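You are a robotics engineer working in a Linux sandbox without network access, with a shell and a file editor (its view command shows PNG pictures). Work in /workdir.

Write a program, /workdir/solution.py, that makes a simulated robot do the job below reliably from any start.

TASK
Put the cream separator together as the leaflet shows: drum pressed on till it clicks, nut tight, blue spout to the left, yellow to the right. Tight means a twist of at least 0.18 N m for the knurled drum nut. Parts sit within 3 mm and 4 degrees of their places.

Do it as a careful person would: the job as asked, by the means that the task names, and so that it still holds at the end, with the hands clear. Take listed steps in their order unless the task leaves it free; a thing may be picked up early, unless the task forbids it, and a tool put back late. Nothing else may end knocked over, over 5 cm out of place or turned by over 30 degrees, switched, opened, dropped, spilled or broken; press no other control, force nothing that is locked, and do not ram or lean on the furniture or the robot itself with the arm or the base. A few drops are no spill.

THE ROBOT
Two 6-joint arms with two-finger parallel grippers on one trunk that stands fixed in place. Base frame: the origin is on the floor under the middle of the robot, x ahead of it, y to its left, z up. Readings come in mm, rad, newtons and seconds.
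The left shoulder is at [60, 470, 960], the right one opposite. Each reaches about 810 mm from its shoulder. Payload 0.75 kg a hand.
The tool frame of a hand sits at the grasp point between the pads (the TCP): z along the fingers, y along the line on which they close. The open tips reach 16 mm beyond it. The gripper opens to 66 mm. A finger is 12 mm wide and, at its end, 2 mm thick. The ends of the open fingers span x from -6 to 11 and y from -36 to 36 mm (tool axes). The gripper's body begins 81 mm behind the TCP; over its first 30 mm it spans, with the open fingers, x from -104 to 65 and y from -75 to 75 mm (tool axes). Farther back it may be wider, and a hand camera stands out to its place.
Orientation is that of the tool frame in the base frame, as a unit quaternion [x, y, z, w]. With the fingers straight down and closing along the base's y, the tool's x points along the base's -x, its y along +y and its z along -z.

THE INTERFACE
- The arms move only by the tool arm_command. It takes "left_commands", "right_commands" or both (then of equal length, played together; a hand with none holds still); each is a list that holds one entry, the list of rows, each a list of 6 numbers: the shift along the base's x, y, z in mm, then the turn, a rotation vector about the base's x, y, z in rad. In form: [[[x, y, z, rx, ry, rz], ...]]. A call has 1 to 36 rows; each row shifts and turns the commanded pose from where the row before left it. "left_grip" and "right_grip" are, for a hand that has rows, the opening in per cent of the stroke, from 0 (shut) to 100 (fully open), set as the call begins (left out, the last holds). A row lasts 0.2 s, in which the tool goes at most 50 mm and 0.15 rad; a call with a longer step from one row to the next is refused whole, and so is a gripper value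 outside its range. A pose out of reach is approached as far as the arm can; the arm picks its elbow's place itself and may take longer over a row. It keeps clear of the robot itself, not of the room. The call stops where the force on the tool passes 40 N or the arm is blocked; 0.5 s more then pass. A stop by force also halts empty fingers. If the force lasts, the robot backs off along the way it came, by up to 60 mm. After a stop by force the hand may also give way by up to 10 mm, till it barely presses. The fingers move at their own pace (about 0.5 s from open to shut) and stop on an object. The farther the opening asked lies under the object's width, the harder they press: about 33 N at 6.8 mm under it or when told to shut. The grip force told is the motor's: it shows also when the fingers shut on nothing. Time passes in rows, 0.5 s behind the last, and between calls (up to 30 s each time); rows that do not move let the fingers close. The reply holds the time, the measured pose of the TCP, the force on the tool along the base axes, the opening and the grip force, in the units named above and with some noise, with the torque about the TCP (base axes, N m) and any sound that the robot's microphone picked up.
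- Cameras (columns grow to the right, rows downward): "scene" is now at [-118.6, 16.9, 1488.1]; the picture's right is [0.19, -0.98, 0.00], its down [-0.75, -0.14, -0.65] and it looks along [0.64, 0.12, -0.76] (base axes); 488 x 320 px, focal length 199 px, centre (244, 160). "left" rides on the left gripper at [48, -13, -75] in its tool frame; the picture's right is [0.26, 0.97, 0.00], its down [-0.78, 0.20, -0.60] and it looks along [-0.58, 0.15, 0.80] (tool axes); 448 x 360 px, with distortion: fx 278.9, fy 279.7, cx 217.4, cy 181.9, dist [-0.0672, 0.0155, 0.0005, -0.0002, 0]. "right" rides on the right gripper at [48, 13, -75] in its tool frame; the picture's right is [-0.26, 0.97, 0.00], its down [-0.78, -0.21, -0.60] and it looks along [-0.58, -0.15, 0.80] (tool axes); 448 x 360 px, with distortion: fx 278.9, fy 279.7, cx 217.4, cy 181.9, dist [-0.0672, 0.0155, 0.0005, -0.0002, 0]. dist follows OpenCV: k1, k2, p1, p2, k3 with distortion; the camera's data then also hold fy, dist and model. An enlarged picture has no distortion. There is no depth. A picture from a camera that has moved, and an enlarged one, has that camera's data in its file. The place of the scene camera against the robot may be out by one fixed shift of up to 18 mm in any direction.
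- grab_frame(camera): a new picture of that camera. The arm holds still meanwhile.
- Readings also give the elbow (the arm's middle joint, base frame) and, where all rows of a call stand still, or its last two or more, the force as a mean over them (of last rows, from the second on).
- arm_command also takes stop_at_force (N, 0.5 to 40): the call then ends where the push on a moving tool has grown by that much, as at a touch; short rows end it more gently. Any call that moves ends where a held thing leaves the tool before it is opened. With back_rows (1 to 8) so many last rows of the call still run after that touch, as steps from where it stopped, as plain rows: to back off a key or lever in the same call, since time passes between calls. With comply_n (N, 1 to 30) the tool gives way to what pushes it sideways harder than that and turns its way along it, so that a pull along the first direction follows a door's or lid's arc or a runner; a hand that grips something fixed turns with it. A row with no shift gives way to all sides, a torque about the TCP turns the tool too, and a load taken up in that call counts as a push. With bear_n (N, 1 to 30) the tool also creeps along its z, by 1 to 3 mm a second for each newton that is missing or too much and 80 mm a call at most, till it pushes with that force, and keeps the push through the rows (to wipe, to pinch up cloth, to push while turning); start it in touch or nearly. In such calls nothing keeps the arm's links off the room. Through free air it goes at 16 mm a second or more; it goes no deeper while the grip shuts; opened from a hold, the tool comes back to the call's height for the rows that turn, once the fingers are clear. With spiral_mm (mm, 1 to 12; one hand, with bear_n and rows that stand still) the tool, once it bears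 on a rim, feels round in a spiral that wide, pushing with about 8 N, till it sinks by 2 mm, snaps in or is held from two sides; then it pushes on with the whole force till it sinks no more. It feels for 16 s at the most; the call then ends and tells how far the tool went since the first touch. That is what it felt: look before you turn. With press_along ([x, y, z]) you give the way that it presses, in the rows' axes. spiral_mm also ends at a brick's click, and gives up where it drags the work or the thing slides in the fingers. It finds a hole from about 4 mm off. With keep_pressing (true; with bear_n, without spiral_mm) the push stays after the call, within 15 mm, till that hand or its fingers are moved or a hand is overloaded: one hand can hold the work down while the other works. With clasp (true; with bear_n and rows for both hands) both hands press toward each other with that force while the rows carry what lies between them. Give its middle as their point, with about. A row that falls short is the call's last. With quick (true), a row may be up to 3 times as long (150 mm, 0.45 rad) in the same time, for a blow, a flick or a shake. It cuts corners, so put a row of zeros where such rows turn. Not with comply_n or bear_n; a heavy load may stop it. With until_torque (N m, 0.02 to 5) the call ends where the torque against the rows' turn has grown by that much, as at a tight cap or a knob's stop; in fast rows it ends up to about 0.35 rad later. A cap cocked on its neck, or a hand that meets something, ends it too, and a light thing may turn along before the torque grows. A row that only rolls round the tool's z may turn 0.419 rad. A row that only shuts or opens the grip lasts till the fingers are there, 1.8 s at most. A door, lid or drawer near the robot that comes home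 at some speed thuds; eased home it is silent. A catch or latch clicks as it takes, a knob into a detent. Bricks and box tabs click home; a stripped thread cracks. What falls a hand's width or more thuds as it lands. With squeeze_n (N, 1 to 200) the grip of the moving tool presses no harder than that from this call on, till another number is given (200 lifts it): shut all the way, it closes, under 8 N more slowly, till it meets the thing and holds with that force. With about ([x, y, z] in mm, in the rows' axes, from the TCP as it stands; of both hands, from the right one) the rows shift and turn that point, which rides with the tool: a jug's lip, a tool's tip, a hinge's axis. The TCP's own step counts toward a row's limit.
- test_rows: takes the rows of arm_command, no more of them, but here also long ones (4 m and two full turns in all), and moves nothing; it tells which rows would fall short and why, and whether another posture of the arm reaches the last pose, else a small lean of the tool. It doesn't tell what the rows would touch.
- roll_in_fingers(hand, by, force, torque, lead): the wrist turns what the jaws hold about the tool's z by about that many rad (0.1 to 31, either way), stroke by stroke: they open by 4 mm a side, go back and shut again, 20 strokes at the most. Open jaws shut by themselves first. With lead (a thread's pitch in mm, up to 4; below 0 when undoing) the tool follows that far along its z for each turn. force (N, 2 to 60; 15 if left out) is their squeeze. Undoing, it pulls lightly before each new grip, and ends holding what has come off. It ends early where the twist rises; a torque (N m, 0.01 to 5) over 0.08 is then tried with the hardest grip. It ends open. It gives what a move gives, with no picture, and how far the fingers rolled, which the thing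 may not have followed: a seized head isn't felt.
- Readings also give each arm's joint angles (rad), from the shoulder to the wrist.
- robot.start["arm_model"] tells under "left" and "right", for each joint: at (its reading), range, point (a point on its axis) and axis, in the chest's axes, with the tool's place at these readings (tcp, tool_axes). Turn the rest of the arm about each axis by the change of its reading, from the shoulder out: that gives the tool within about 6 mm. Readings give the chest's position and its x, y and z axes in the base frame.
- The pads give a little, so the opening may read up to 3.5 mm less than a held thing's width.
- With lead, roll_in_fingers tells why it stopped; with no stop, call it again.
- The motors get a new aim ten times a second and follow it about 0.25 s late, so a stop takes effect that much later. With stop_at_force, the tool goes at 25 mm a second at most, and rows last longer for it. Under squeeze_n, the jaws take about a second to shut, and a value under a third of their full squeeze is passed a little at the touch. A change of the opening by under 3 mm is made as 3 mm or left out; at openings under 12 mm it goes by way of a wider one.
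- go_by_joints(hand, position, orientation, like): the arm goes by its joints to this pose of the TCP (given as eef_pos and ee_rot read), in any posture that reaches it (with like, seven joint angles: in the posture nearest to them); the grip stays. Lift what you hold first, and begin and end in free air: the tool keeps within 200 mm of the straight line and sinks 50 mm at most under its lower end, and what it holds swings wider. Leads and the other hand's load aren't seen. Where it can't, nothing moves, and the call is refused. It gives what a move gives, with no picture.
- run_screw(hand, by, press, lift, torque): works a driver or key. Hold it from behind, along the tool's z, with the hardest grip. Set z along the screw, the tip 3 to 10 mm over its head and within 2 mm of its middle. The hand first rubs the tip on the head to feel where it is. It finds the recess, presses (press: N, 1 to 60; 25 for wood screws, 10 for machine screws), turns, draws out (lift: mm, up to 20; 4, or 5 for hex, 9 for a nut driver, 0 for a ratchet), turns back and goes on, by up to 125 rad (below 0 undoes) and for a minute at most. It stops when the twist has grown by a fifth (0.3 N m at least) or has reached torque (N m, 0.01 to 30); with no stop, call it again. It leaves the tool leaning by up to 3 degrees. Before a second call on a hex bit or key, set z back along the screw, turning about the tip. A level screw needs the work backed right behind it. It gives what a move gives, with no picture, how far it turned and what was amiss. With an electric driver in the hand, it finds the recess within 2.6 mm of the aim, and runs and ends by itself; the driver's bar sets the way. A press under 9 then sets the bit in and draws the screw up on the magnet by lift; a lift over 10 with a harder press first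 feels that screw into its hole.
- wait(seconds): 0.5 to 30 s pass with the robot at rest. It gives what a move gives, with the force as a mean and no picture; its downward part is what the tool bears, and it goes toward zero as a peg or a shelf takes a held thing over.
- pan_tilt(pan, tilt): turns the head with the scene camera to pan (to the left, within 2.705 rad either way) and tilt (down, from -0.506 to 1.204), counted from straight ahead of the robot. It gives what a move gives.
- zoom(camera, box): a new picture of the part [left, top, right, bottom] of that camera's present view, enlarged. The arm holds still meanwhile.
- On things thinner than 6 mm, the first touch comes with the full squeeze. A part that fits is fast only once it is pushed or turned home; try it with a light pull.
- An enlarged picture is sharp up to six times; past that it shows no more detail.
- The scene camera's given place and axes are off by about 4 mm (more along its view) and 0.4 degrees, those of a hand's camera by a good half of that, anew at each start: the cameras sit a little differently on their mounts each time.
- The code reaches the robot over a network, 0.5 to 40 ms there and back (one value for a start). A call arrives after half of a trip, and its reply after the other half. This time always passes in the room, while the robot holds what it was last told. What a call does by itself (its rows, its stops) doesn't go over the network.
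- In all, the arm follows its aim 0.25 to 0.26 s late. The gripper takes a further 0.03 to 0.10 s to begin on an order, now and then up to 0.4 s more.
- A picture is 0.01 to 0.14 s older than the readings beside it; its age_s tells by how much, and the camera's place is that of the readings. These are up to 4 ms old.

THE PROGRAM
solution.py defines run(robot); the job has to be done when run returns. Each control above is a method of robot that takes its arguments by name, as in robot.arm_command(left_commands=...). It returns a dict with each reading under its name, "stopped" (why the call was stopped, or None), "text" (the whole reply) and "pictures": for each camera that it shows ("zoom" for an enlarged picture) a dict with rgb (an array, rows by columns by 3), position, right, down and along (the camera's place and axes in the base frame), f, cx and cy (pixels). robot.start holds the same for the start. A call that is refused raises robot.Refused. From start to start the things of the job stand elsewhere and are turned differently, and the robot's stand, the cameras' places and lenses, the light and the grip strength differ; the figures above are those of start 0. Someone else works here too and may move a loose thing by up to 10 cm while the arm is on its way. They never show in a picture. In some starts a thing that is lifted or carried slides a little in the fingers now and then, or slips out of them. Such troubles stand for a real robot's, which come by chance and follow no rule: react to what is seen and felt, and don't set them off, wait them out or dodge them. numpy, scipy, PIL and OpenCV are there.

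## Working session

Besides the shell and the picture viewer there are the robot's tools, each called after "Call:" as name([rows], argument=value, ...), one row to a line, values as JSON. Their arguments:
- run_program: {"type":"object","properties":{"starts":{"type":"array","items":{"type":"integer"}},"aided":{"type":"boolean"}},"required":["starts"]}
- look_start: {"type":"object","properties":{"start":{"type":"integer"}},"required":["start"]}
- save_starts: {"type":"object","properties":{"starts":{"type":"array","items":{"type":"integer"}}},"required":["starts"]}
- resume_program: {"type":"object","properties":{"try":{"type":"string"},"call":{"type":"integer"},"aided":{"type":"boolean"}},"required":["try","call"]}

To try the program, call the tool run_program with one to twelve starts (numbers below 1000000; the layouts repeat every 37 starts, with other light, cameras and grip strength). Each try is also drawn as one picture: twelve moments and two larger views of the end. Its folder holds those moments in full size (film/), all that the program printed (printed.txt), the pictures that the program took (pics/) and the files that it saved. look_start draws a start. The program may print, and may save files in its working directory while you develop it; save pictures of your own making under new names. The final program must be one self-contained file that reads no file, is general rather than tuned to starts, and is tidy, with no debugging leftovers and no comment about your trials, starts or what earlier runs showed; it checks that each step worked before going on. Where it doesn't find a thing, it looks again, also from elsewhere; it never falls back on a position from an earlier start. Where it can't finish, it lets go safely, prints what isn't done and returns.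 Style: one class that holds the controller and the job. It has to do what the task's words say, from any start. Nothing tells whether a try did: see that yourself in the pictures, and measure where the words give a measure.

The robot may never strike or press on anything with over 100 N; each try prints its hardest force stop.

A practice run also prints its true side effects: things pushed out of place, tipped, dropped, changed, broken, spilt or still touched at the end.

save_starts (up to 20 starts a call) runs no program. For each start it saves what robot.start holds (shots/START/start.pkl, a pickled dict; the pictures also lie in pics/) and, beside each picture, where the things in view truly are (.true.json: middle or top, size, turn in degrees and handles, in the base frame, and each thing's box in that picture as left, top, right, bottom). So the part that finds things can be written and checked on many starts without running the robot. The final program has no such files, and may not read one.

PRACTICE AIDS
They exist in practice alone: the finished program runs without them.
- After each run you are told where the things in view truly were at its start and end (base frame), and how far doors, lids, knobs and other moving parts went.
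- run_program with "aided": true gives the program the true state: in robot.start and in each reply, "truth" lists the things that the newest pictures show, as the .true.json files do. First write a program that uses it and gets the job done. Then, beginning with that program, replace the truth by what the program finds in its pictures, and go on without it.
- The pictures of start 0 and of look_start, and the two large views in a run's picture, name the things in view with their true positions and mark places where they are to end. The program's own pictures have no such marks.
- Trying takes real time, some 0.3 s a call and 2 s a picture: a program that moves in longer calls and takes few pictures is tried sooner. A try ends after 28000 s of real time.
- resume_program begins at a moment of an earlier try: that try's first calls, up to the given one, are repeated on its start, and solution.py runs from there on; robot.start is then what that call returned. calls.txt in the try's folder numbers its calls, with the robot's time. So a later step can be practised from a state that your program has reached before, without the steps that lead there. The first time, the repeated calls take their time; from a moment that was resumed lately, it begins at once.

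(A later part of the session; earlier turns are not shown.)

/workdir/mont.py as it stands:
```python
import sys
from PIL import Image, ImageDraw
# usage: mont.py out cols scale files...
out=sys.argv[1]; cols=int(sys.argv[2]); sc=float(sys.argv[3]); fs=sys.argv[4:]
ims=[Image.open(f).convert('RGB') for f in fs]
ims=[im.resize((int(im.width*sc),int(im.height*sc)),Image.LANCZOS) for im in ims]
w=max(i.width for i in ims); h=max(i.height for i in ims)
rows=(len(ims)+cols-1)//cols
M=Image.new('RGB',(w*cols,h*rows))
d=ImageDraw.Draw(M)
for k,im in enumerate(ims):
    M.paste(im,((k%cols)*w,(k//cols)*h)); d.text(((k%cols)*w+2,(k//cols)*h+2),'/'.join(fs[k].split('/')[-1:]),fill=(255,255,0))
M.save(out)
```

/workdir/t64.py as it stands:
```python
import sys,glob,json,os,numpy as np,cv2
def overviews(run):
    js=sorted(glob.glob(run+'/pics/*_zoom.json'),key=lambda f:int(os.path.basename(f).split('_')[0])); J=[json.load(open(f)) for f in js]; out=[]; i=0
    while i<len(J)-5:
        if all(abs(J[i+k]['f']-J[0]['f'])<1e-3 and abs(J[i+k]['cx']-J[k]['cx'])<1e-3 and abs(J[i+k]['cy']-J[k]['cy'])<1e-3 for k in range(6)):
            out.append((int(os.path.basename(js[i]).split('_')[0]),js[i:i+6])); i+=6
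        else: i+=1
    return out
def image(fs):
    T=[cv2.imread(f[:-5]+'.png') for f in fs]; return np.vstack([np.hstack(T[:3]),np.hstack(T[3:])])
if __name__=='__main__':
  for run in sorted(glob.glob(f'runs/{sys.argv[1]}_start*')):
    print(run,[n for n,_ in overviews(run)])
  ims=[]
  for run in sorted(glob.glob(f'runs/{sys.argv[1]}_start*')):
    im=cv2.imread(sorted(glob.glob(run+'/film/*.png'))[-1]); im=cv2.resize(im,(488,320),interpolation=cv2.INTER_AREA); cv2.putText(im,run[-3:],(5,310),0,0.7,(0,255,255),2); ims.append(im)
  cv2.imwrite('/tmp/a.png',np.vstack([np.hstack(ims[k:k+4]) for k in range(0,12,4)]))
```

View /tmp/a.png

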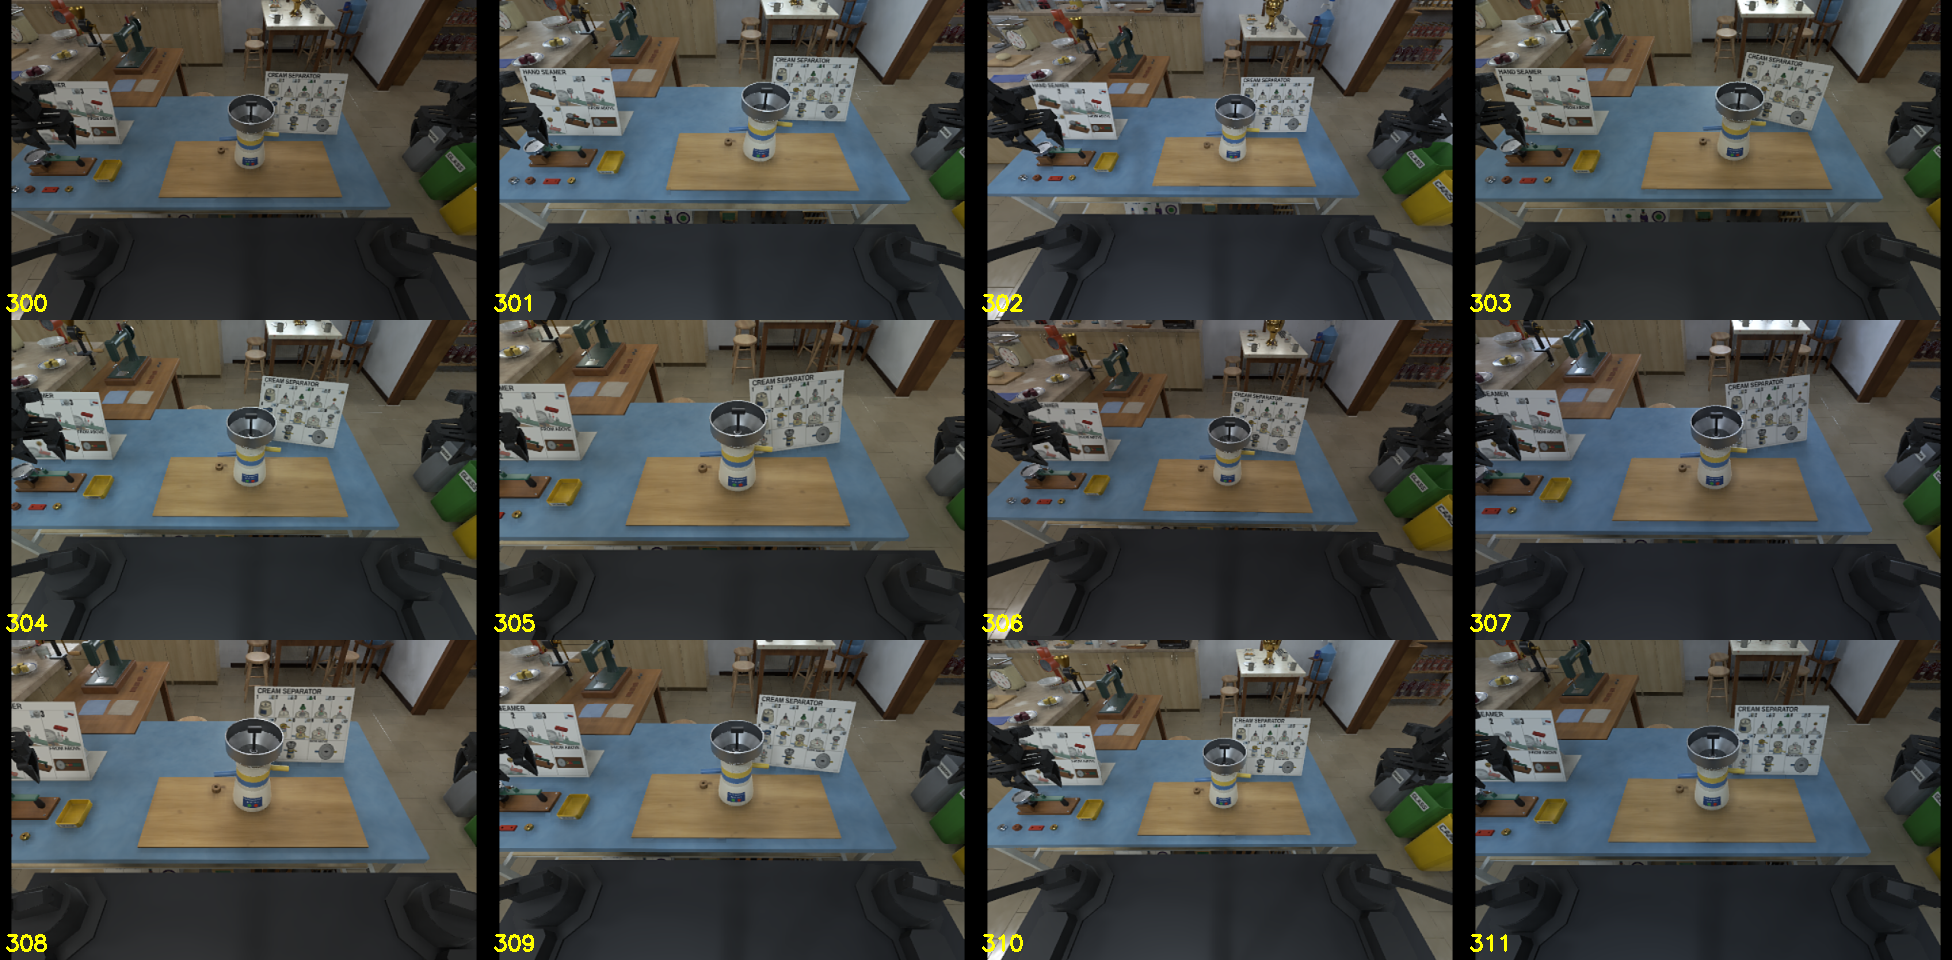

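Call:
run_program(starts=[312,313,314,315,316,317,318,319,320,321,322,323], aided=false)

```text
start 312: the program ran to its end; ended at 1214 s after 1143 calls; force stops 0; side effects: none; picture: runs/052_start312/film.png
truly, at the start (base frame, mm): dividing cone middle [421.0, -62.0, 775.0], turned -130.0 degrees; drum cover middle [553.0, -59.0, 780.0], turned 96.0 degrees; skim milk spout middle [598.0, -216.0, 774.0], turned -2.0 degrees; cream spout middle [440.0, -212.0, 774.0], turned 180.0 degrees; float chamber middle [420.0, 247.0, 779.0], turned -90.0 degrees; milk float middle [429.0, 349.0, 769.0], turned 164.0 degrees; separator bowl middle [585.0, 387.0, 800.0], turned -180.0 degrees; milk stopper middle [670.0, -4.0, 810.0], turned -107.0 degrees; separator drum middle [362.0, 116.0, 792.0], turned -158.0 degrees; knurled drum nut middle [490.0, -50.0, 764.0], turned -90.0 degrees; separator motor middle [565.0, 75.0, 820.0], turned -90.0 degrees; dairy board middle [515.0, 75.0, 764.0], turned -90.0 degrees
truly, at the end (base frame, mm): skim milk spout middle [565.0, 116.0, 886.0], turned -179.0 degrees; cream spout middle [566.0, 43.0, 912.0], turned -1.0 degrees; float chamber middle [566.0, 76.0, 943.0], turned -158.0 degrees; separator bowl middle [565.0, 77.0, 1000.0], turned -167.0 degrees; milk stopper middle [565.0, 77.0, 1018.0], turned -90.0 degrees
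The separator is put together. The nut held 0.60 N m, and the stacked parts are seen within 1.2 mm and 1.7 degrees of their places.

start 313: the program ran to its end; ended at 1101 s after 966 calls; force stops 0; side effects: none; picture: runs/052_start313/film.png
truly, at the start (base frame, mm): dividing cone middle [350.0, 38.0, 775.0], turned -90.0 degrees; drum cover middle [350.0, -48.0, 780.0], turned -90.0 degrees; skim milk spout middle [555.0, -165.0, 774.0], turned 0.0 degrees; cream spout middle [362.0, -193.0, 774.0], turned -65.0 degrees; float chamber middle [361.0, 299.0, 779.0], turned -164.0 degrees; milk float middle [351.0, 415.0, 769.0], turned 95.0 degrees; separator bowl middle [625.0, 361.0, 800.0], turned -90.0 degrees; milk stopper middle [704.0, 273.0, 759.0], turned -68.0 degrees; separator drum middle [312.0, 134.0, 792.0], turned -84.0 degrees; knurled drum nut middle [454.0, -36.0, 764.0], turned -112.0 degrees; separator motor middle [515.0, 75.0, 820.0], turned -90.0 degrees; dairy board middle [465.0, 75.0, 764.0], turned -90.0 degrees; cream separator leaflet middle [755.0, -156.0, 883.0], turned -93.0 degrees
truly, at the end (base frame, mm): skim milk spout middle [515.0, 117.0, 886.0], turned 179.0 degrees; cream spout middle [515.0, 44.0, 912.0], turned 0.0 degrees; float chamber middle [515.0, 76.0, 943.0], turned -112.0 degrees; separator bowl middle [515.0, 76.0, 1000.0], turned -140.0 degrees; milk stopper middle [515.0, 76.0, 1018.0], turned -91.0 degrees; scrap tray middle [435.0, 745.0, 764.0], turned -90.0 degrees
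The separator is put together. The nut held 0.31 N m, and the stacked parts are seen within 1.6 mm and 0.8 degrees of their places.

start 314: the program ran to its end; ended at 1037 s after 954 calls; force stops 0; side effects: none; picture: runs/052_start314/film.png
truly, at the start (base frame, mm): dividing cone middle [314.0, -107.0, 775.0], turned 136.0 degrees; drum cover middle [359.0, -192.0, 780.0], turned 178.0 degrees; skim milk spout middle [555.0, -265.0, 774.0], turned 0.0 degrees; cream spout middle [354.0, -341.0, 774.0], turned -65.0 degrees; float chamber middle [370.0, 147.0, 779.0], turned -90.0 degrees; milk float middle [391.0, 292.0, 769.0], turned 29.0 degrees; separator bowl middle [609.0, 269.0, 800.0], turned 33.0 degrees; milk stopper middle [623.0, 103.0, 810.0], turned 103.0 degrees; separator drum middle [350.0, 25.0, 792.0], turned -90.0 degrees; knurled drum nut middle [452.0, -200.0, 764.0], turned 172.0 degrees; separator motor middle [515.0, -25.0, 820.0], turned -90.0 degrees; dairy board middle [465.0, -25.0, 764.0], turned -90.0 degrees
truly, at the end (base frame, mm): skim milk spout middle [517.0, 14.0, 886.0], turned 180.0 degrees; cream spout middle [517.0, -59.0, 912.0], turned 0.0 degrees; float chamber middle [517.0, -26.0, 943.0], turned -120.0 degrees; separator bowl middle [517.0, -26.0, 1000.0], turned 53.0 degrees; milk stopper middle [516.0, -26.0, 1018.0], turned 89.0 degrees; scrap tray middle [435.0, 645.0, 764.0], turned -90.0 degrees; brass thumb nut middle [340.0, 780.0, 758.0], turned -90.0 degrees
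The separator is put together. The nut held 0.23 N m, and the stacked parts are seen within 1.4 mm and 0.9 degrees of their places.

start 315: the program ran to its end; ended at 1122 s after 1024 calls; force stops 0; side effects: none; picture: runs/052_start315/film.png
truly, at the start (base frame, mm): dividing cone middle [508.0, 207.0, 775.0], turned 49.0 degrees; drum cover middle [363.0, -40.0, 780.0], turned -98.0 degrees; skim milk spout middle [593.0, -159.0, 774.0], turned -172.0 degrees; cream spout middle [440.0, -212.0, 774.0], turned 180.0 degrees; float chamber middle [385.0, 230.0, 779.0], turned -91.0 degrees; milk float middle [447.0, 463.0, 769.0], turned -93.0 degrees; separator bowl middle [580.0, 373.0, 800.0], turned -90.0 degrees; milk stopper middle [661.0, 227.0, 810.0], turned -27.0 degrees; separator drum middle [351.0, 91.0, 792.0], turned 9.0 degrees; knurled drum nut middle [468.0, -57.0, 764.0], turned 108.0 degrees; separator motor middle [565.0, 75.0, 820.0], turned -90.0 degrees; dairy board middle [515.0, 75.0, 764.0], turned -90.0 degrees
truly, at the end (base frame, mm): skim milk spout middle [565.0, 119.0, 886.0], turned -180.0 degrees; cream spout middle [566.0, 45.0, 912.0], turned 0.0 degrees; float chamber middle [566.0, 78.0, 943.0], turned -161.0 degrees; separator bowl middle [565.0, 78.0, 1000.0], turned -71.0 degrees; milk stopper middle [565.0, 78.0, 1018.0], turned -90.0 degrees
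The separator is put together. The nut held 0.46 N m, and the stacked parts are seen within 1.7 mm and 0.7 degrees of their places.

start 316: the program ran to its end; ended at 1546 s after 1546 calls; force stops 0; side effects: none; picture: runs/052_start316/film.png
truly, at the start (base frame, mm): dividing cone middle [388.0, -87.0, 773.0], turned -153.0 degrees; drum cover middle [457.0, -187.0, 780.0], turned 80.0 degrees; skim milk spout middle [655.0, -265.0, 774.0], turned 0.0 degrees; cream spout middle [424.0, -334.0, 774.0], turned 7.0 degrees; float chamber middle [470.0, 147.0, 779.0], turned -90.0 degrees; milk float middle [426.0, 321.0, 769.0], turned -22.0 degrees; separator bowl middle [630.0, 273.0, 800.0], turned -90.0 degrees; milk stopper middle [628.0, 158.0, 810.0], turned -179.0 degrees; separator drum middle [457.0, 36.0, 792.0], turned 20.0 degrees; knurled drum nut middle [560.0, -217.0, 764.0], turned -24.0 degrees; dairy board middle [565.0, -25.0, 764.0], turned -90.0 degrees; separator motor middle [615.0, -25.0, 820.0], turned -90.0 degrees
truly, at the end (base frame, mm): skim milk spout middle [615.0, 15.0, 886.0], turned 180.0 degrees; cream spout middle [615.0, -58.0, 912.0], turned 0.0 degrees; float chamber middle [615.0, -25.0, 943.0], turned -119.0 degrees; separator bowl middle [615.0, -26.0, 1000.0], turned -141.0 degrees; milk stopper middle [615.0, -26.0, 1018.0], turned 88.0 degrees; scrap tray middle [535.0, 645.0, 764.0], turned -90.0 degrees
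The separator is put together. The nut held 0.31 N m, and the stacked parts are seen within 1.5 mm and 1.0 degrees of their places.

start 317: the program ran to its end; ended at 1116 s after 1068 calls; force stops 0; side effects: none; picture: runs/052_start317/film.png
truly, at the start (base frame, mm): dividing cone middle [350.0, -62.0, 775.0], turned -90.0 degrees; drum cover middle [330.0, -158.0, 780.0], turned -2.0 degrees; skim milk spout middle [555.0, -265.0, 774.0], turned 0.0 degrees; cream spout middle [390.0, -312.0, 774.0], turned 180.0 degrees; float chamber middle [370.0, 147.0, 779.0], turned -90.0 degrees; milk float middle [294.0, 273.0, 768.0], turned -10.0 degrees; separator bowl middle [530.0, 273.0, 800.0], turned -90.0 degrees; milk stopper middle [647.0, 127.0, 802.0], turned -99.0 degrees; separator drum middle [308.0, 36.0, 792.0], turned -155.0 degrees; knurled drum nut middle [449.0, -137.0, 764.0], turned -75.0 degrees; separator motor middle [515.0, -25.0, 820.0], turned -90.0 degrees; dairy board middle [465.0, -25.0, 764.0], turned -90.0 degrees
truly, at the end (base frame, mm): skim milk spout middle [515.0, 14.0, 886.0], turned 180.0 degrees; cream spout middle [514.0, -60.0, 912.0], turned -1.0 degrees; float chamber middle [515.0, -26.0, 943.0], turned -131.0 degrees; separator bowl middle [515.0, -26.0, 1000.0], turned 170.0 degrees; milk stopper middle [515.0, -26.0, 1018.0], turned -89.0 degrees; scrap tray middle [435.0, 645.0, 764.0], turned -90.0 degrees; brass thumb nut middle [340.0, 780.0, 758.0], turned -90.0 degrees
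The separator is put together. The nut held 0.35 N m, and the stacked parts are seen within 1.3 mm and 1.4 degrees of their places.

start 318: the program ran to its end; ended at 1221 s after 1146 calls; force stops 0; side effects: none; picture: runs/052_start318/film.png
truly, at the start (base frame, mm): dividing cone middle [482.0, 167.0, 775.0], turned -45.0 degrees; drum cover middle [318.0, -92.0, 780.0], turned 82.0 degrees; skim milk spout middle [555.0, -215.0, 774.0], turned 0.0 degrees; cream spout middle [342.0, -285.0, 774.0], turned 16.0 degrees; float chamber middle [339.0, 188.0, 779.0], turned -3.0 degrees; milk float middle [337.0, 404.0, 769.0], turned 27.0 degrees; separator bowl middle [610.0, 342.0, 800.0], turned -12.0 degrees; milk stopper middle [652.0, 24.0, 802.0], turned 83.0 degrees; separator drum middle [309.0, 55.0, 792.0], turned 104.0 degrees; knurled drum nut middle [410.0, -135.0, 764.0], turned 74.0 degrees; separator motor middle [515.0, 25.0, 820.0], turned -90.0 degrees; dairy board middle [465.0, 25.0, 764.0], turned -90.0 degrees
truly, at the end (base frame, mm): skim milk spout middle [517.0, 66.0, 886.0], turned 179.0 degrees; cream spout middle [516.0, -6.0, 912.0], turned -1.0 degrees; float chamber middle [516.0, 26.0, 943.0], turned -73.0 degrees; separator bowl middle [517.0, 26.0, 1000.0], turned -73.0 degrees; milk stopper middle [516.0, 26.0, 1018.0], turned 91.0 degrees; scrap tray middle [435.0, 695.0, 764.0], turned -90.0 degrees
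The separator is put together. The nut held 0.46 N m, and the stacked parts are seen within 2.0 mm and 1.2 degrees of their places.

start 319: the program ran to its end; ended at 1061 s after 936 calls; force stops 0; side effects: none; picture: runs/052_start319/film.png
truly, at the start (base frame, mm): dividing cone middle [350.0, -62.0, 775.0], turned -90.0 degrees; drum cover middle [367.0, -173.0, 780.0], turned -57.0 degrees; skim milk spout middle [555.0, -265.0, 774.0], turned 0.0 degrees; cream spout middle [354.0, -341.0, 774.0], turned -6.0 degrees; float chamber middle [370.0, 147.0, 779.0], turned -90.0 degrees; milk float middle [345.0, 319.0, 769.0], turned -141.0 degrees; separator bowl middle [551.0, 262.0, 800.0], turned -173.0 degrees; milk stopper middle [647.0, 113.0, 802.0], turned 44.0 degrees; separator drum middle [350.0, 25.0, 792.0], turned -90.0 degrees; knurled drum nut middle [451.0, -141.0, 764.0], turned 7.0 degrees; separator motor middle [515.0, -25.0, 820.0], turned -90.0 degrees; dairy board middle [465.0, -25.0, 764.0], turned -90.0 degrees
truly, at the end (base frame, mm): skim milk spout middle [516.0, 13.0, 886.0], turned 180.0 degrees; cream spout middle [516.0, -60.0, 912.0], turned 0.0 degrees; float chamber middle [516.0, -27.0, 943.0], turned -108.0 degrees; separator bowl middle [515.0, -26.0, 1000.0], turned -143.0 degrees; milk stopper middle [489.0, 121.0, 767.0], turned -67.0 degrees; scrap tray middle [435.0, 645.0, 764.0], turned -90.0 degrees; brass thumb nut middle [340.0, 780.0, 758.0], turned -90.0 degrees
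Not done: no hand can bring the stopper to its place. Still loose: stopper.

start 320: the program ran to its end; ended at 1132 s after 1033 calls; force stops 0; side effects: none; picture: runs/052_start320/film.png
truly, at the start (base frame, mm): dividing cone middle [350.0, -12.0, 775.0], turned -90.0 degrees; drum cover middle [305.0, -103.0, 780.0], turned 140.0 degrees; skim milk spout middle [555.0, -215.0, 774.0], turned 0.0 degrees; cream spout middle [393.0, -262.0, 774.0], turned -8.0 degrees; float chamber middle [332.0, 202.0, 779.0], turned 7.0 degrees; milk float middle [320.0, 347.0, 769.0], turned 97.0 degrees; separator bowl middle [612.0, 339.0, 800.0], turned -43.0 degrees; milk stopper middle [595.0, 144.0, 810.0], turned -103.0 degrees; separator drum middle [350.0, 75.0, 792.0], turned -90.0 degrees; knurled drum nut middle [455.0, -115.0, 764.0], turned 16.0 degrees; separator motor middle [515.0, 25.0, 820.0], turned -90.0 degrees; dairy board middle [465.0, 25.0, 764.0], turned -90.0 degrees
truly, at the end (base frame, mm): skim milk spout middle [517.0, 67.0, 886.0], turned 180.0 degrees; cream spout middle [516.0, -6.0, 912.0], turned -1.0 degrees; float chamber middle [516.0, 26.0, 943.0], turned -62.0 degrees; separator bowl middle [517.0, 26.0, 1000.0], turned -103.0 degrees; milk stopper middle [516.0, 27.0, 1018.0], turned -90.0 degrees; scrap tray middle [435.0, 695.0, 764.0], turned -90.0 degrees
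The separator is put together. The nut held 0.50 N m, and the stacked parts are seen within 1.3 mm and 0.5 degrees of their places.

start 321: the program ran to its end; ended at 1191 s after 1086 calls; force stops 0; side effects: none; picture: runs/052_start321/film.png
truly, at the start (base frame, mm): dividing cone middle [350.0, -162.0, 775.0], turned -90.0 degrees; drum cover middle [350.0, -248.0, 780.0], turned -90.0 degrees; skim milk spout middle [555.0, -365.0, 774.0], turned 0.0 degrees; cream spout middle [351.0, -416.0, 774.0], turned -20.0 degrees; float chamber middle [370.0, 47.0, 779.0], turned -90.0 degrees; milk float middle [321.0, 171.0, 769.0], turned 133.0 degrees; separator bowl middle [530.0, 173.0, 800.0], turned -90.0 degrees; milk stopper middle [483.0, 43.0, 767.0], turned -94.0 degrees; separator drum middle [350.0, -75.0, 792.0], turned -90.0 degrees; knurled drum nut middle [440.0, -250.0, 764.0], turned -90.0 degrees; separator motor middle [515.0, -125.0, 820.0], turned -90.0 degrees; dairy board middle [465.0, -125.0, 764.0], turned -90.0 degrees
truly, at the end (base frame, mm): skim milk spout middle [515.0, -85.0, 886.0], turned -180.0 degrees; cream spout middle [516.0, -158.0, 912.0], turned 1.0 degrees; float chamber middle [516.0, -126.0, 943.0], turned -125.0 degrees; separator bowl middle [515.0, -125.0, 1000.0], turned -91.0 degrees; milk stopper middle [515.0, -125.0, 1018.0], turned 89.0 degrees; scrap tray middle [435.0, 545.0, 764.0], turned -90.0 degrees; brass thumb nut middle [340.0, 680.0, 758.0], turned -90.0 degrees; roller guard middle [340.0, 768.0, 754.0], turned -90.0 degrees
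The separator is put together. The nut held 0.38 N m, and the stacked parts are seen within 1.2 mm and 0.7 degrees of their places.

start 322: the program ran to its end; ended at 1231 s after 1196 calls; force stops 0; side effects: none; picture: runs/052_start322/film.png
truly, at the start (base frame, mm): dividing cone middle [357.0, -55.0, 775.0], turned -66.0 degrees; drum cover middle [344.0, -206.0, 780.0], turned 69.0 degrees; skim milk spout middle [555.0, -265.0, 774.0], turned 0.0 degrees; cream spout middle [384.0, -358.0, 774.0], turned -9.0 degrees; float chamber middle [370.0, 147.0, 779.0], turned -90.0 degrees; milk float middle [331.0, 301.0, 769.0], turned -33.0 degrees; separator bowl middle [530.0, 273.0, 800.0], turned -90.0 degrees; milk stopper middle [625.0, 124.0, 810.0], turned 18.0 degrees; separator drum middle [311.0, 34.0, 792.0], turned -171.0 degrees; knurled drum nut middle [464.0, -192.0, 764.0], turned 173.0 degrees; separator motor middle [515.0, -25.0, 820.0], turned -90.0 degrees; dairy board middle [465.0, -25.0, 764.0], turned -90.0 degrees
truly, at the end (base frame, mm): skim milk spout middle [516.0, 13.0, 886.0], turned 179.0 degrees; cream spout middle [514.0, -59.0, 912.0], turned 0.0 degrees; float chamber middle [515.0, -27.0, 943.0], turned -115.0 degrees; separator bowl middle [515.0, -28.0, 1000.0], turned -40.0 degrees; milk stopper middle [515.0, -28.0, 1018.0], turned 90.0 degrees; scrap tray middle [435.0, 645.0, 764.0], turned -90.0 degrees; brass thumb nut middle [340.0, 780.0, 758.0], turned -90.0 degrees
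The separator is put together. The nut held 0.28 N m, and the stacked parts are seen within 1.8 mm and 1.0 degrees of their places.

start 323: the program ran to its end; ended at 1044 s after 956 calls; force stops 0; side effects: none; picture: runs/052_start323/film.png
truly, at the start (base frame, mm): dividing cone middle [392.0, 85.0, 775.0], turned -106.0 degrees; drum cover middle [350.0, -148.0, 780.0], turned -90.0 degrees; skim milk spout middle [555.0, -265.0, 774.0], turned 0.0 degrees; cream spout middle [374.0, -300.0, 774.0], turned -36.0 degrees; float chamber middle [341.0, 222.0, 779.0], turned 159.0 degrees; milk float middle [352.0, 362.0, 769.0], turned 118.0 degrees; separator bowl middle [530.0, 273.0, 800.0], turned -90.0 degrees; milk stopper middle [646.0, 53.0, 802.0], turned -77.0 degrees; separator drum middle [306.0, 29.0, 792.0], turned -94.0 degrees; knurled drum nut middle [440.0, -150.0, 764.0], turned -90.0 degrees; separator motor middle [515.0, -25.0, 820.0], turned -90.0 degrees; dairy board middle [465.0, -25.0, 764.0], turned -90.0 degrees
truly, at the end (base frame, mm): skim milk spout middle [514.0, 13.0, 886.0], turned 180.0 degrees; cream spout middle [516.0, -60.0, 912.0], turned 2.0 degrees; float chamber middle [515.0, -26.0, 943.0], turned 39.0 degrees; separator bowl middle [516.0, -26.0, 1000.0], turned -32.0 degrees; milk stopper middle [515.0, -26.0, 1018.0], turned -90.0 degrees; scrap tray middle [435.0, 645.0, 764.0], turned -90.0 degrees; brass thumb nut middle [340.0, 780.0, 758.0], turned -90.0 degrees
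The separator is put together. The nut held 0.32 N m, and the stacked parts are seen within 1.5 mm and 2.4 degrees of their places.
```

```bash
cd /workdir; python t64.py 052 ; tail -75 runs/052_start319/calls.txt | awk '{printf "%s:%s:%s ", $1,$2,substr($4,1,4)}' | fold -w 200; echo; P=runs/052_start319/pics; ls $P/*.png | sort -V | tail -60 | xargs -n1 basename | tr '\n' ' '
```

```text
runs/052_start312 [6, 31, 70, 154, 228, 291, 342, 674, 681, 687, 717, 737, 796, 826, 879, 926, 970, 1025, 1063, 1111]
runs/052_start313 [6, 31, 37, 99, 154, 207, 263, 561, 568, 574, 607, 662, 715, 766, 809, 860, 901, 934]
runs/052_start314 [6, 31, 37, 96, 162, 220, 274, 595, 601, 608, 614, 620, 652, 699, 707, 755, 823, 869, 921]
runs/052_start315 [6, 31, 37, 86, 139, 192, 240, 585, 591, 598, 604, 639, 692, 723, 777, 836, 892, 929, 995]
runs/052_start316 [6, 30, 36, 110, 140, 148, 205, 264, 315, 801, 808, 814, 844, 901, 951, 977, 984, 1014, 1075, 1147, 1184, 1238, 1294, 1330, 1422]
runs/052_start317 [6, 31, 37, 109, 167, 232, 288, 630, 636, 643, 649, 681, 731, 780, 839, 896, 954, 1023]
runs/052_start318 [6, 31, 73, 131, 195, 245, 307, 672, 679, 685, 718, 780, 829, 881, 935, 969, 1004, 1094]
runs/052_start319 [6, 31, 37, 102, 167, 219, 268, 609, 616, 622, 653, 715, 766, 814, 860, 894, 945, 970, 977, 983]
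runs/052_start320 [6, 31, 37, 99, 156, 211, 233, 283, 289, 634, 641, 647, 682, 746, 808, 856, 905, 938, 1004]
runs/052_start321 [6, 30, 75, 132, 185, 237, 285, 603, 610, 616, 668, 718, 771, 821, 856, 888, 914, 921, 1009, 1045]
runs/052_start322 [6, 31, 37, 95, 155, 221, 274, 596, 603, 609, 645, 695, 750, 821, 867, 924, 999]
runs/052_start323 [6, 31, 37, 106, 161, 214, 263, 567, 574, 580, 612, 664, 721, 774, 818, 874, 913]
862:984.2:arm_ 863:985.2:arm_ 864:986.1:arm_ 865:987.0:arm_ 866:988.0:arm_ 867:988.0:zoom 868:988.0:zoom 869:988.1:zoom 870:988.1:grab 871:988.2:zoom 872:990.0:arm_ 873:990.0:zoom 874:990.1:zoom 875:9
90.1:zoom 876:990.1:grab 877:990.2:zoom 878:992.0:arm_ 879:992.9:arm_ 880:993.8:arm_ 881:994.7:arm_ 882:995.7:arm_ 883:996.4:arm_ 884:997.7:arm_ 885:999.5:arm_ 886:999.5:zoom 887:999.5:zoom 888:999.6:
zoom 889:999.6:grab 890:999.7:zoom 891:1000.2:zoom 892:1000.2:zoom 893:1000.3:zoom 894:1000.3:zoom 895:1000.3:zoom 896:1000.3:zoom 897:1005.4:arm_ 898:1007.2:arm_ 899:1011.8:arm_ 900:1011.8:zoom 901:1
013.4:arm_ 902:1013.4:grab 903:1014.8:arm_ 904:1014.9:grab 905:1015.9:arm_ 906:1016.8:arm_ 907:1017.5:arm_ 908:1018.9:arm_ 909:1020.0:arm_ 910:1020.0:grab 911:1023.5:arm_ 912:1024.2:arm_ 913:1025.8:ar
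m_ 914:1027.5:arm_ 915:1027.5:zoom 916:1027.5:zoom 917:1027.6:zoom 918:1027.6:zoom 919:1027.6:zoom 920:1027.7:zoom 921:1032.4:arm_ 922:1032.4:zoom 923:1032.5:zoom 924:1032.5:zoom 925:1032.5:zoom 926:1
032.5:zoom 927:1032.5:zoom 928:1043.6:zoom 929:1043.6:zoom 930:1043.7:zoom 931:1043.7:zoom 932:1043.7:zoom 933:1043.7:zoom 934:1049.6:arm_ 935:1049.7:grab 936:1060.8:arm_ 
882_zoom.png 889_zoom.png 890_zoom.png 891_zoom.png 892_zoom.png 893_zoom.png 894_zoom.png 895_zoom.png 896_zoom.png 897_zoom.png 898_zoom.png 899_zoom.png 903_left.png 905_left.png 907_left.png 912_left.png 921_zoom.png 922_zoom.png 923_zoom.png 924_left.png 925_zoom.png 927_zoom.png 928_zoom.png 929_zoom.png 930_left.png 931_zoom.png 940_zoom.png 941_zoom.png 942_zoom.png 943_left.png 944_zoom.png 945_zoom.png 946_zoom.png 947_zoom.png 948_zoom.png 949_zoom.png 950_zoom.png 954_zoom.png 956_left.png 958_left.png 964_left.png 970_zoom.png 971_zoom.png 972_zoom.png 973_zoom.png 974_zoom.png 975_zoom.png 977_zoom.png 978_zoom.png 979_zoom.png 980_zoom.png 981_zoom.png 982_zoom.png 983_zoom.png 984_zoom.png 985_zoom.png 986_zoom.png 987_zoom.png 988_zoom.png 990_left.png 
```

View /workdir/runs/052_start319/film.png

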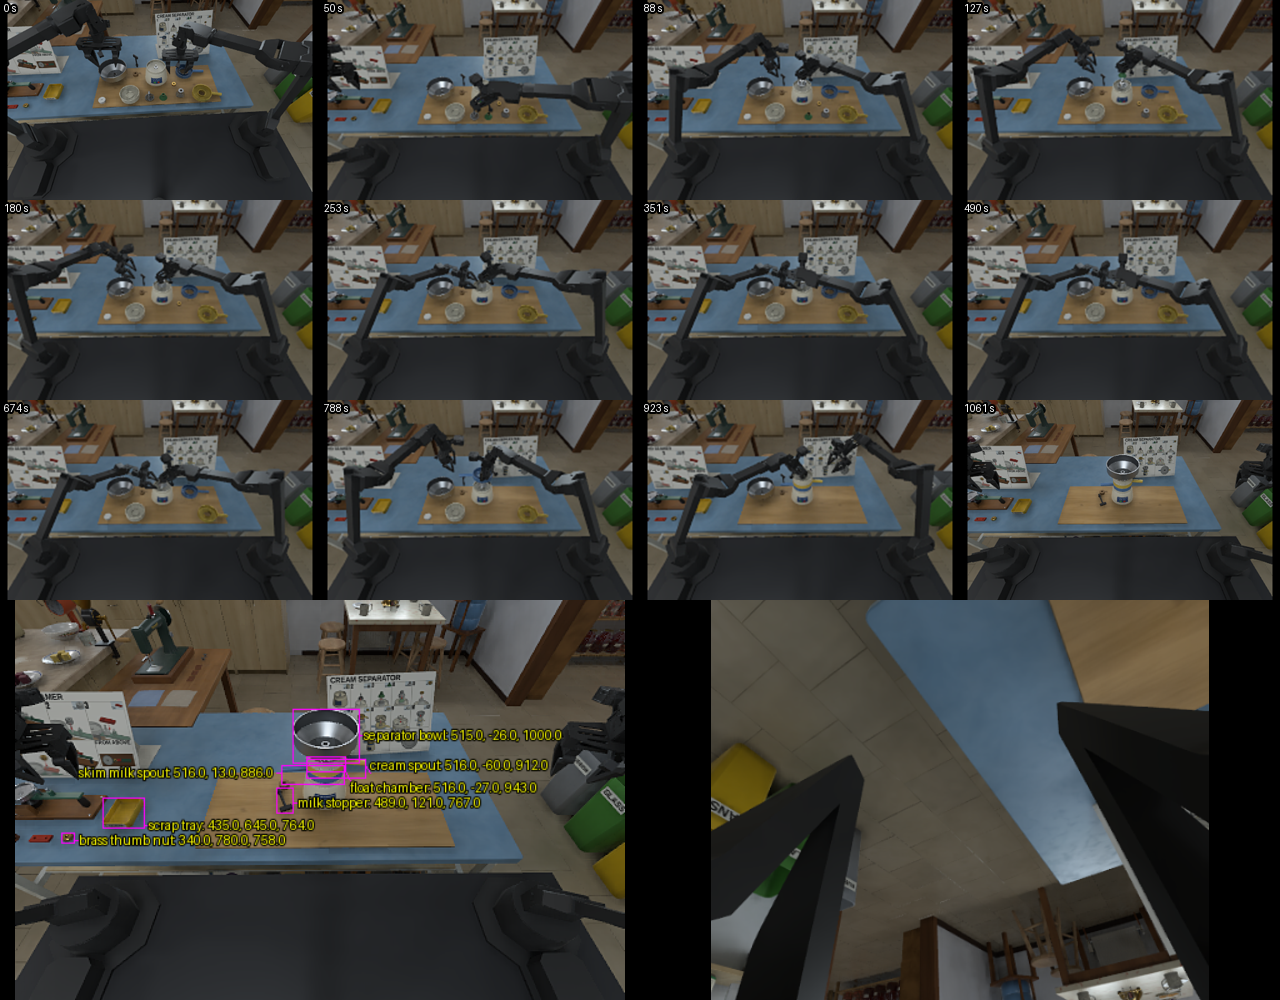

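```bash
cd /workdir; P=runs/052_start319/pics; python mont.py /tmp/a.png 4 0.9 $P/954_zoom.png $P/956_left.png $P/958_left.png $P/964_left.png $P/971_zoom.png $P/978_zoom.png $P/981_zoom.png $P/990_left.png; ls runs/*/ck_sto* | grep -E "start(23|60|97|134|171|208)/"; cat $P/990_left.json
```

```text
runs/041_start60/ck_sto817.pkl
runs/048_start208/ck_sto902.pkl
{"position": [550.6, 302.5, 995.9], "right": [0.9193, 0.3866, -0.0739], "down": [0.2756, -0.4979, 0.8222], "along": [0.2811, -0.7762, -0.5644], "f": 278.9, "cx": 217.4, "cy": 181.9, "fy": 279.7, "dist": [-0.0672, 0.0155, 0.0005, -0.0002, 0], "model": "radial", "age_s": 0.049}
```

View /tmp/a.png

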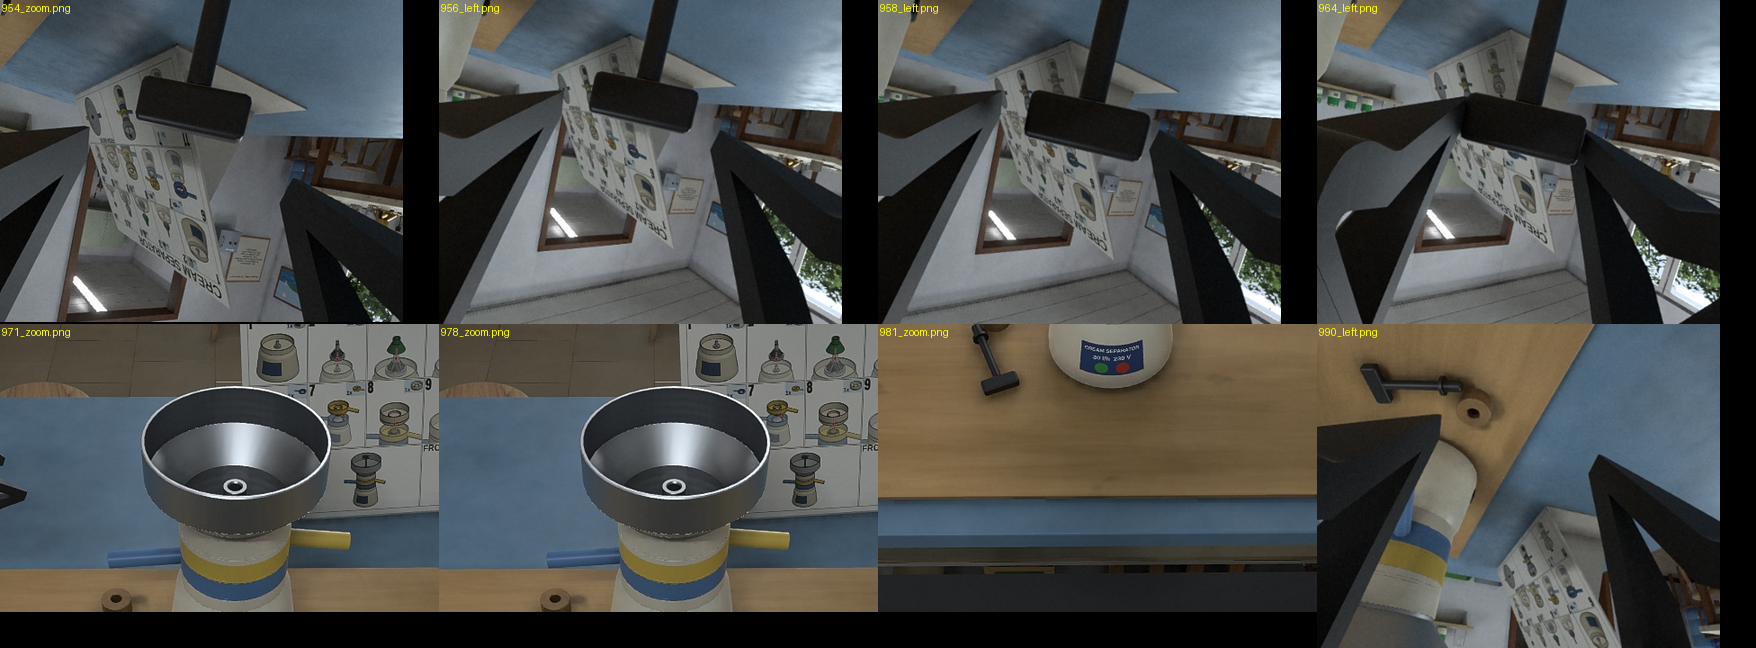

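```bash
cd /workdir && cmp solution.py sep.py && echo same && wc -l solution.py && ls runs | tail -30 && cat t63.py && cat t64.py && cat t60.py && cat t61.py
```

```text
same
2060 solution.py
050_start189
050_start196
050_start202
050_start216
050_start220
050_start257
051_start300
051_start301
051_start302
051_start303
051_start304
051_start305
051_start306
051_start307
051_start308
051_start309
051_start310
051_start311
052_start312
052_start313
052_start314
052_start315
052_start316
052_start317
052_start318
052_start319
052_start320
052_start321
052_start322
052_start323
import sys,glob,json,os,re,numpy as np,cv2
def strip(run,motor):
    js=sorted(glob.glob(run+'/pics/*_zoom.json'),key=lambda f:int(os.path.basename(f).split('_')[0])); J=[json.load(open(f)) for f in js]
    f0=J[0]['f']; p0=np.array(J[0]['position']); out=[]; i=0
    while i<len(J)-5:
        if all(abs(J[i+k]['f']-f0)<1e-3 and abs(J[i+k]['cx']-J[k]['cx'])<1e-3 and abs(J[i+k]['cy']-J[k]['cy'])<1e-3 for k in range(6)):
            T=[cv2.imread(js[i+k][:-5]+'.png') for k in range(6)]; im=np.vstack([np.hstack(T[:3]),np.hstack(T[3:])]); j=J[i]
            d=np.r_[motor,930]-np.array(j['position']); z=d@j['along']; u=int(j['cx']+j['f']*(d@j['right'])/z); v=int(j['cy']+j['f']*(d@j['down'])/z)
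            c=im[max(v-85,0):max(v-85,0)+150,u-62:u+62].copy(); cv2.putText(c,os.path.basename(js[i]).split('_')[0],(2,10),0,0.35,(0,255,255))
            if not out or np.abs(c.astype(int)-out[-1]).mean()>6: out.append(c)
            i+=6
        else: i+=1
    return out
batch=sys.argv[1]; rows=[]
for a in sys.argv[2:]:
    n,x,y=a.split(','); s=strip(f'runs/{batch}_start{n}',np.array([float(x),float(y)])); print(n,len(s))
    s=(s+[np.zeros_like(s[0])]*16)[:16]; r=np.hstack(s); cv2.putText(r,n,(60,145),0,0.5,(0,0,255),2); rows.append(r)
for k in range(0,len(rows),6): cv2.imwrite(f'/tmp/s{k//6}.png',np.vstack(rows[k:k+6]))
import sys,glob,json,os,numpy as np,cv2
def overviews(run):
    js=sorted(glob.glob(run+'/pics/*_zoom.json'),key=lambda f:int(os.path.basename(f).split('_')[0])); J=[json.load(open(f)) for f in js]; out=[]; i=0
    while i<len(J)-5:
        if all(abs(J[i+k]['f']-J[0]['f'])<1e-3 and abs(J[i+k]['cx']-J[k]['cx'])<1e-3 and abs(J[i+k]['cy']-J[k]['cy'])<1e-3 for k in range(6)):
            out.append((int(os.path.basename(js[i]).split('_')[0]),js[i:i+6])); i+=6
        else: i+=1
    return out
def image(fs):
    T=[cv2.imread(f[:-5]+'.png') for f in fs]; return np.vstack([np.hstack(T[:3]),np.hstack(T[3:])])
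if __name__=='__main__':
  for run in sorted(glob.glob(f'runs/{sys.argv[1]}_start*')):
    print(run,[n for n,_ in overviews(run)])
  ims=[]
  for run in sorted(glob.glob(f'runs/{sys.argv[1]}_start*')):
    im=cv2.imread(sorted(glob.glob(run+'/film/*.png'))[-1]); im=cv2.resize(im,(488,320),interpolation=cv2.INTER_AREA); cv2.putText(im,run[-3:],(5,310),0,0.7,(0,255,255),2); ims.append(im)
  cv2.imwrite('/tmp/a.png',np.vstack([np.hstack(ims[k:k+4]) for k in range(0,12,4)]))
import sys,glob,re,pickle,time; sys.path.insert(0,'/workdir')
from sep import *
np.set_printoptions(precision=1,suppress=True,linewidth=200)
def load(f):
    d,plain,n,truth=pickle.load(open(f,'rb')); a=Assembler.__new__(Assembler); vars(a).update(d); a.plain=plain; return a
def firsts():
    out={}
    for r in sorted(glob.glob('runs/04[3-8]_start*')):
        cks=[(int(re.search(r'(\d+)\.pkl',f).group(1)),f) for f in glob.glob(r+'/ck_*.pkl') if re.search(r'\d\.pkl',f)]
        if cks and min(cks)[0]<100: out[int(r.split('start')[1])%37]=min(cks)[1]
    return out
if __name__=='__main__':
  F=firsts(); part=int(sys.argv[1])
  for lay in sorted(F)[part::2]:
    a=load(F[lay])
    if 'stopper' not in a.anchor: print(lay,'nostopper'); continue
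    stack=[moved(a.seat(n),DENSE[n]) for n in list(SEATS)[:-1]]; res=[]
    for m in (0,6,12):
        wide=[p+m*w for p in stack for w in TURNS[::9,:3,0]]
        late=a.plan('stopper',DIRECT,wide,stack); res.append('None' if late is None else '%.1f%s'%(late.cost,'F' if late.final else 's'))
    early=a.plan('stopper',0,(),stack)
    print(lay,F[lay],(a.pose('stopper')-a.pose('motor'))[:3,3],'lean %.0f'%np.degrees(lean(a.pose('stopper'))),res,'early',early and round(early.cost,1),flush=True)
from t60 import *
import copy
part=int(sys.argv[1]); rng=np.random.default_rng(part)
f=['runs/047_start183/ck_sto1015.pkl',sorted(glob.glob('runs/048_start221/ck_sto*.pkl'))[-1]][part]
for k in range(36):
    a=load(f); M=a.pose('motor')[:3,3]
    r=rng.uniform(95,170); ph=rng.uniform(-PI,PI); lying=k%3>0
    att=about(2,rng.uniform(0,2*PI))@(LYING[0] if lying else np.eye(4))
    P=a.resting('stopper',np.r_[M[:2]+r*np.array([np.cos(ph),np.sin(ph)]),0],att)
    pts=moved(P,SPARSE['stopper'])
    if norm(pts[:,:2]-M[:2],axis=1).min()<74 or norm(pts[:,:2]-a.pose('holder')[:2,3],axis=1).min()<18: continue
    a.assume('stopper',P,RESTING); t=time.time()
    m=a.plan('stopper',DIRECT); r2=''
    if m is None:
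        stack=[moved(a.pose('bowl'),DENSE['bowl'])]; keep=a.pose('bowl'); a.forget('bowl')
        e=a.plan('stopper',0,(),stack); r2='nobowl '+str(e and round(e.cost,1))
    print('r %.0f ph %.0f lying %d'%(r,np.degrees(ph),lying),m and round(m.cost,1),r2,'%.0fs'%(time.time()-t),flush=True)
```

```bash
cd /workdir && python t63.py 052 312,565,75 313,515,75 314,515,-25 315,565,75 316,615,-25 317,515,-25 318,515,25 319,515,-25 320,515,25 321,515,-125 322,515,-25 323,515,-25 && python t64.py 052 && for r in runs/052_start*; do echo "== $r"; cat $r/printed.txt | tail -8; done
```

```text
312 13
313 15
314 12
315 13
316 19
317 12
318 15
319 13
320 15
321 17
322 13
323 13
runs/052_start312 [6, 31, 70, 154, 228, 291, 342, 674, 681, 687, 717, 737, 796, 826, 879, 926, 970, 1025, 1063, 1111]
runs/052_start313 [6, 31, 37, 99, 154, 207, 263, 561, 568, 574, 607, 662, 715, 766, 809, 860, 901, 934]
runs/052_start314 [6, 31, 37, 96, 162, 220, 274, 595, 601, 608, 614, 620, 652, 699, 707, 755, 823, 869, 921]
runs/052_start315 [6, 31, 37, 86, 139, 192, 240, 585, 591, 598, 604, 639, 692, 723, 777, 836, 892, 929, 995]
runs/052_start316 [6, 30, 36, 110, 140, 148, 205, 264, 315, 801, 808, 814, 844, 901, 951, 977, 984, 1014, 1075, 1147, 1184, 1238, 1294, 1330, 1422]
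runs/052_start317 [6, 31, 37, 109, 167, 232, 288, 630, 636, 643, 649, 681, 731, 780, 839, 896, 954, 1023]
runs/052_start318 [6, 31, 73, 131, 195, 245, 307, 672, 679, 685, 718, 780, 829, 881, 935, 969, 1004, 1094]
runs/052_start319 [6, 31, 37, 102, 167, 219, 268, 609, 616, 622, 653, 715, 766, 814, 860, 894, 945, 970, 977, 983]
runs/052_start320 [6, 31, 37, 99, 156, 211, 233, 283, 289, 634, 641, 647, 682, 746, 808, 856, 905, 938, 1004]
runs/052_start321 [6, 30, 75, 132, 185, 237, 285, 603, 610, 616, 668, 718, 771, 821, 856, 888, 914, 921, 1009, 1045]
runs/052_start322 [6, 31, 37, 95, 155, 221, 274, 596, 603, 609, 645, 695, 750, 821, 867, 924, 999]
runs/052_start323 [6, 31, 37, 106, 161, 214, 263, 567, 574, 580, 612, 664, 721, 774, 818, 874, 913]
== runs/052_start312
The separator is put together. The nut held 0.60 N m, and the stacked parts are seen within 1.2 mm and 1.7 degrees of their places.
== runs/052_start313
The separator is put together. The nut held 0.31 N m, and the stacked parts are seen within 1.6 mm and 0.8 degrees of their places.
== runs/052_start314
The separator is put together. The nut held 0.23 N m, and the stacked parts are seen within 1.4 mm and 0.9 degrees of their places.
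== runs/052_start315
The separator is put together. The nut held 0.46 N m, and the stacked parts are seen within 1.7 mm and 0.7 degrees of their places.
== runs/052_start316
The separator is put together. The nut held 0.31 N m, and the stacked parts are seen within 1.5 mm and 1.0 degrees of their places.
== runs/052_start317
The separator is put together. The nut held 0.35 N m, and the stacked parts are seen within 1.3 mm and 1.4 degrees of their places.
== runs/052_start318
The separator is put together. The nut held 0.46 N m, and the stacked parts are seen within 2.0 mm and 1.2 degrees of their places.
== runs/052_start319
Not done: no hand can bring the stopper to its place. Still loose: stopper.
== runs/052_start320
The separator is put together. The nut held 0.50 N m, and the stacked parts are seen within 1.3 mm and 0.5 degrees of their places.
== runs/052_start321
The separator is put together. The nut held 0.38 N m, and the stacked parts are seen within 1.2 mm and 0.7 degrees of their places.
== runs/052_start322
The separator is put together. The nut held 0.28 N m, and the stacked parts are seen within 1.8 mm and 1.0 degrees of their places.
== runs/052_start323
The separator is put together. The nut held 0.32 N m, and the stacked parts are seen within 1.5 mm and 2.4 degrees of their places.
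```

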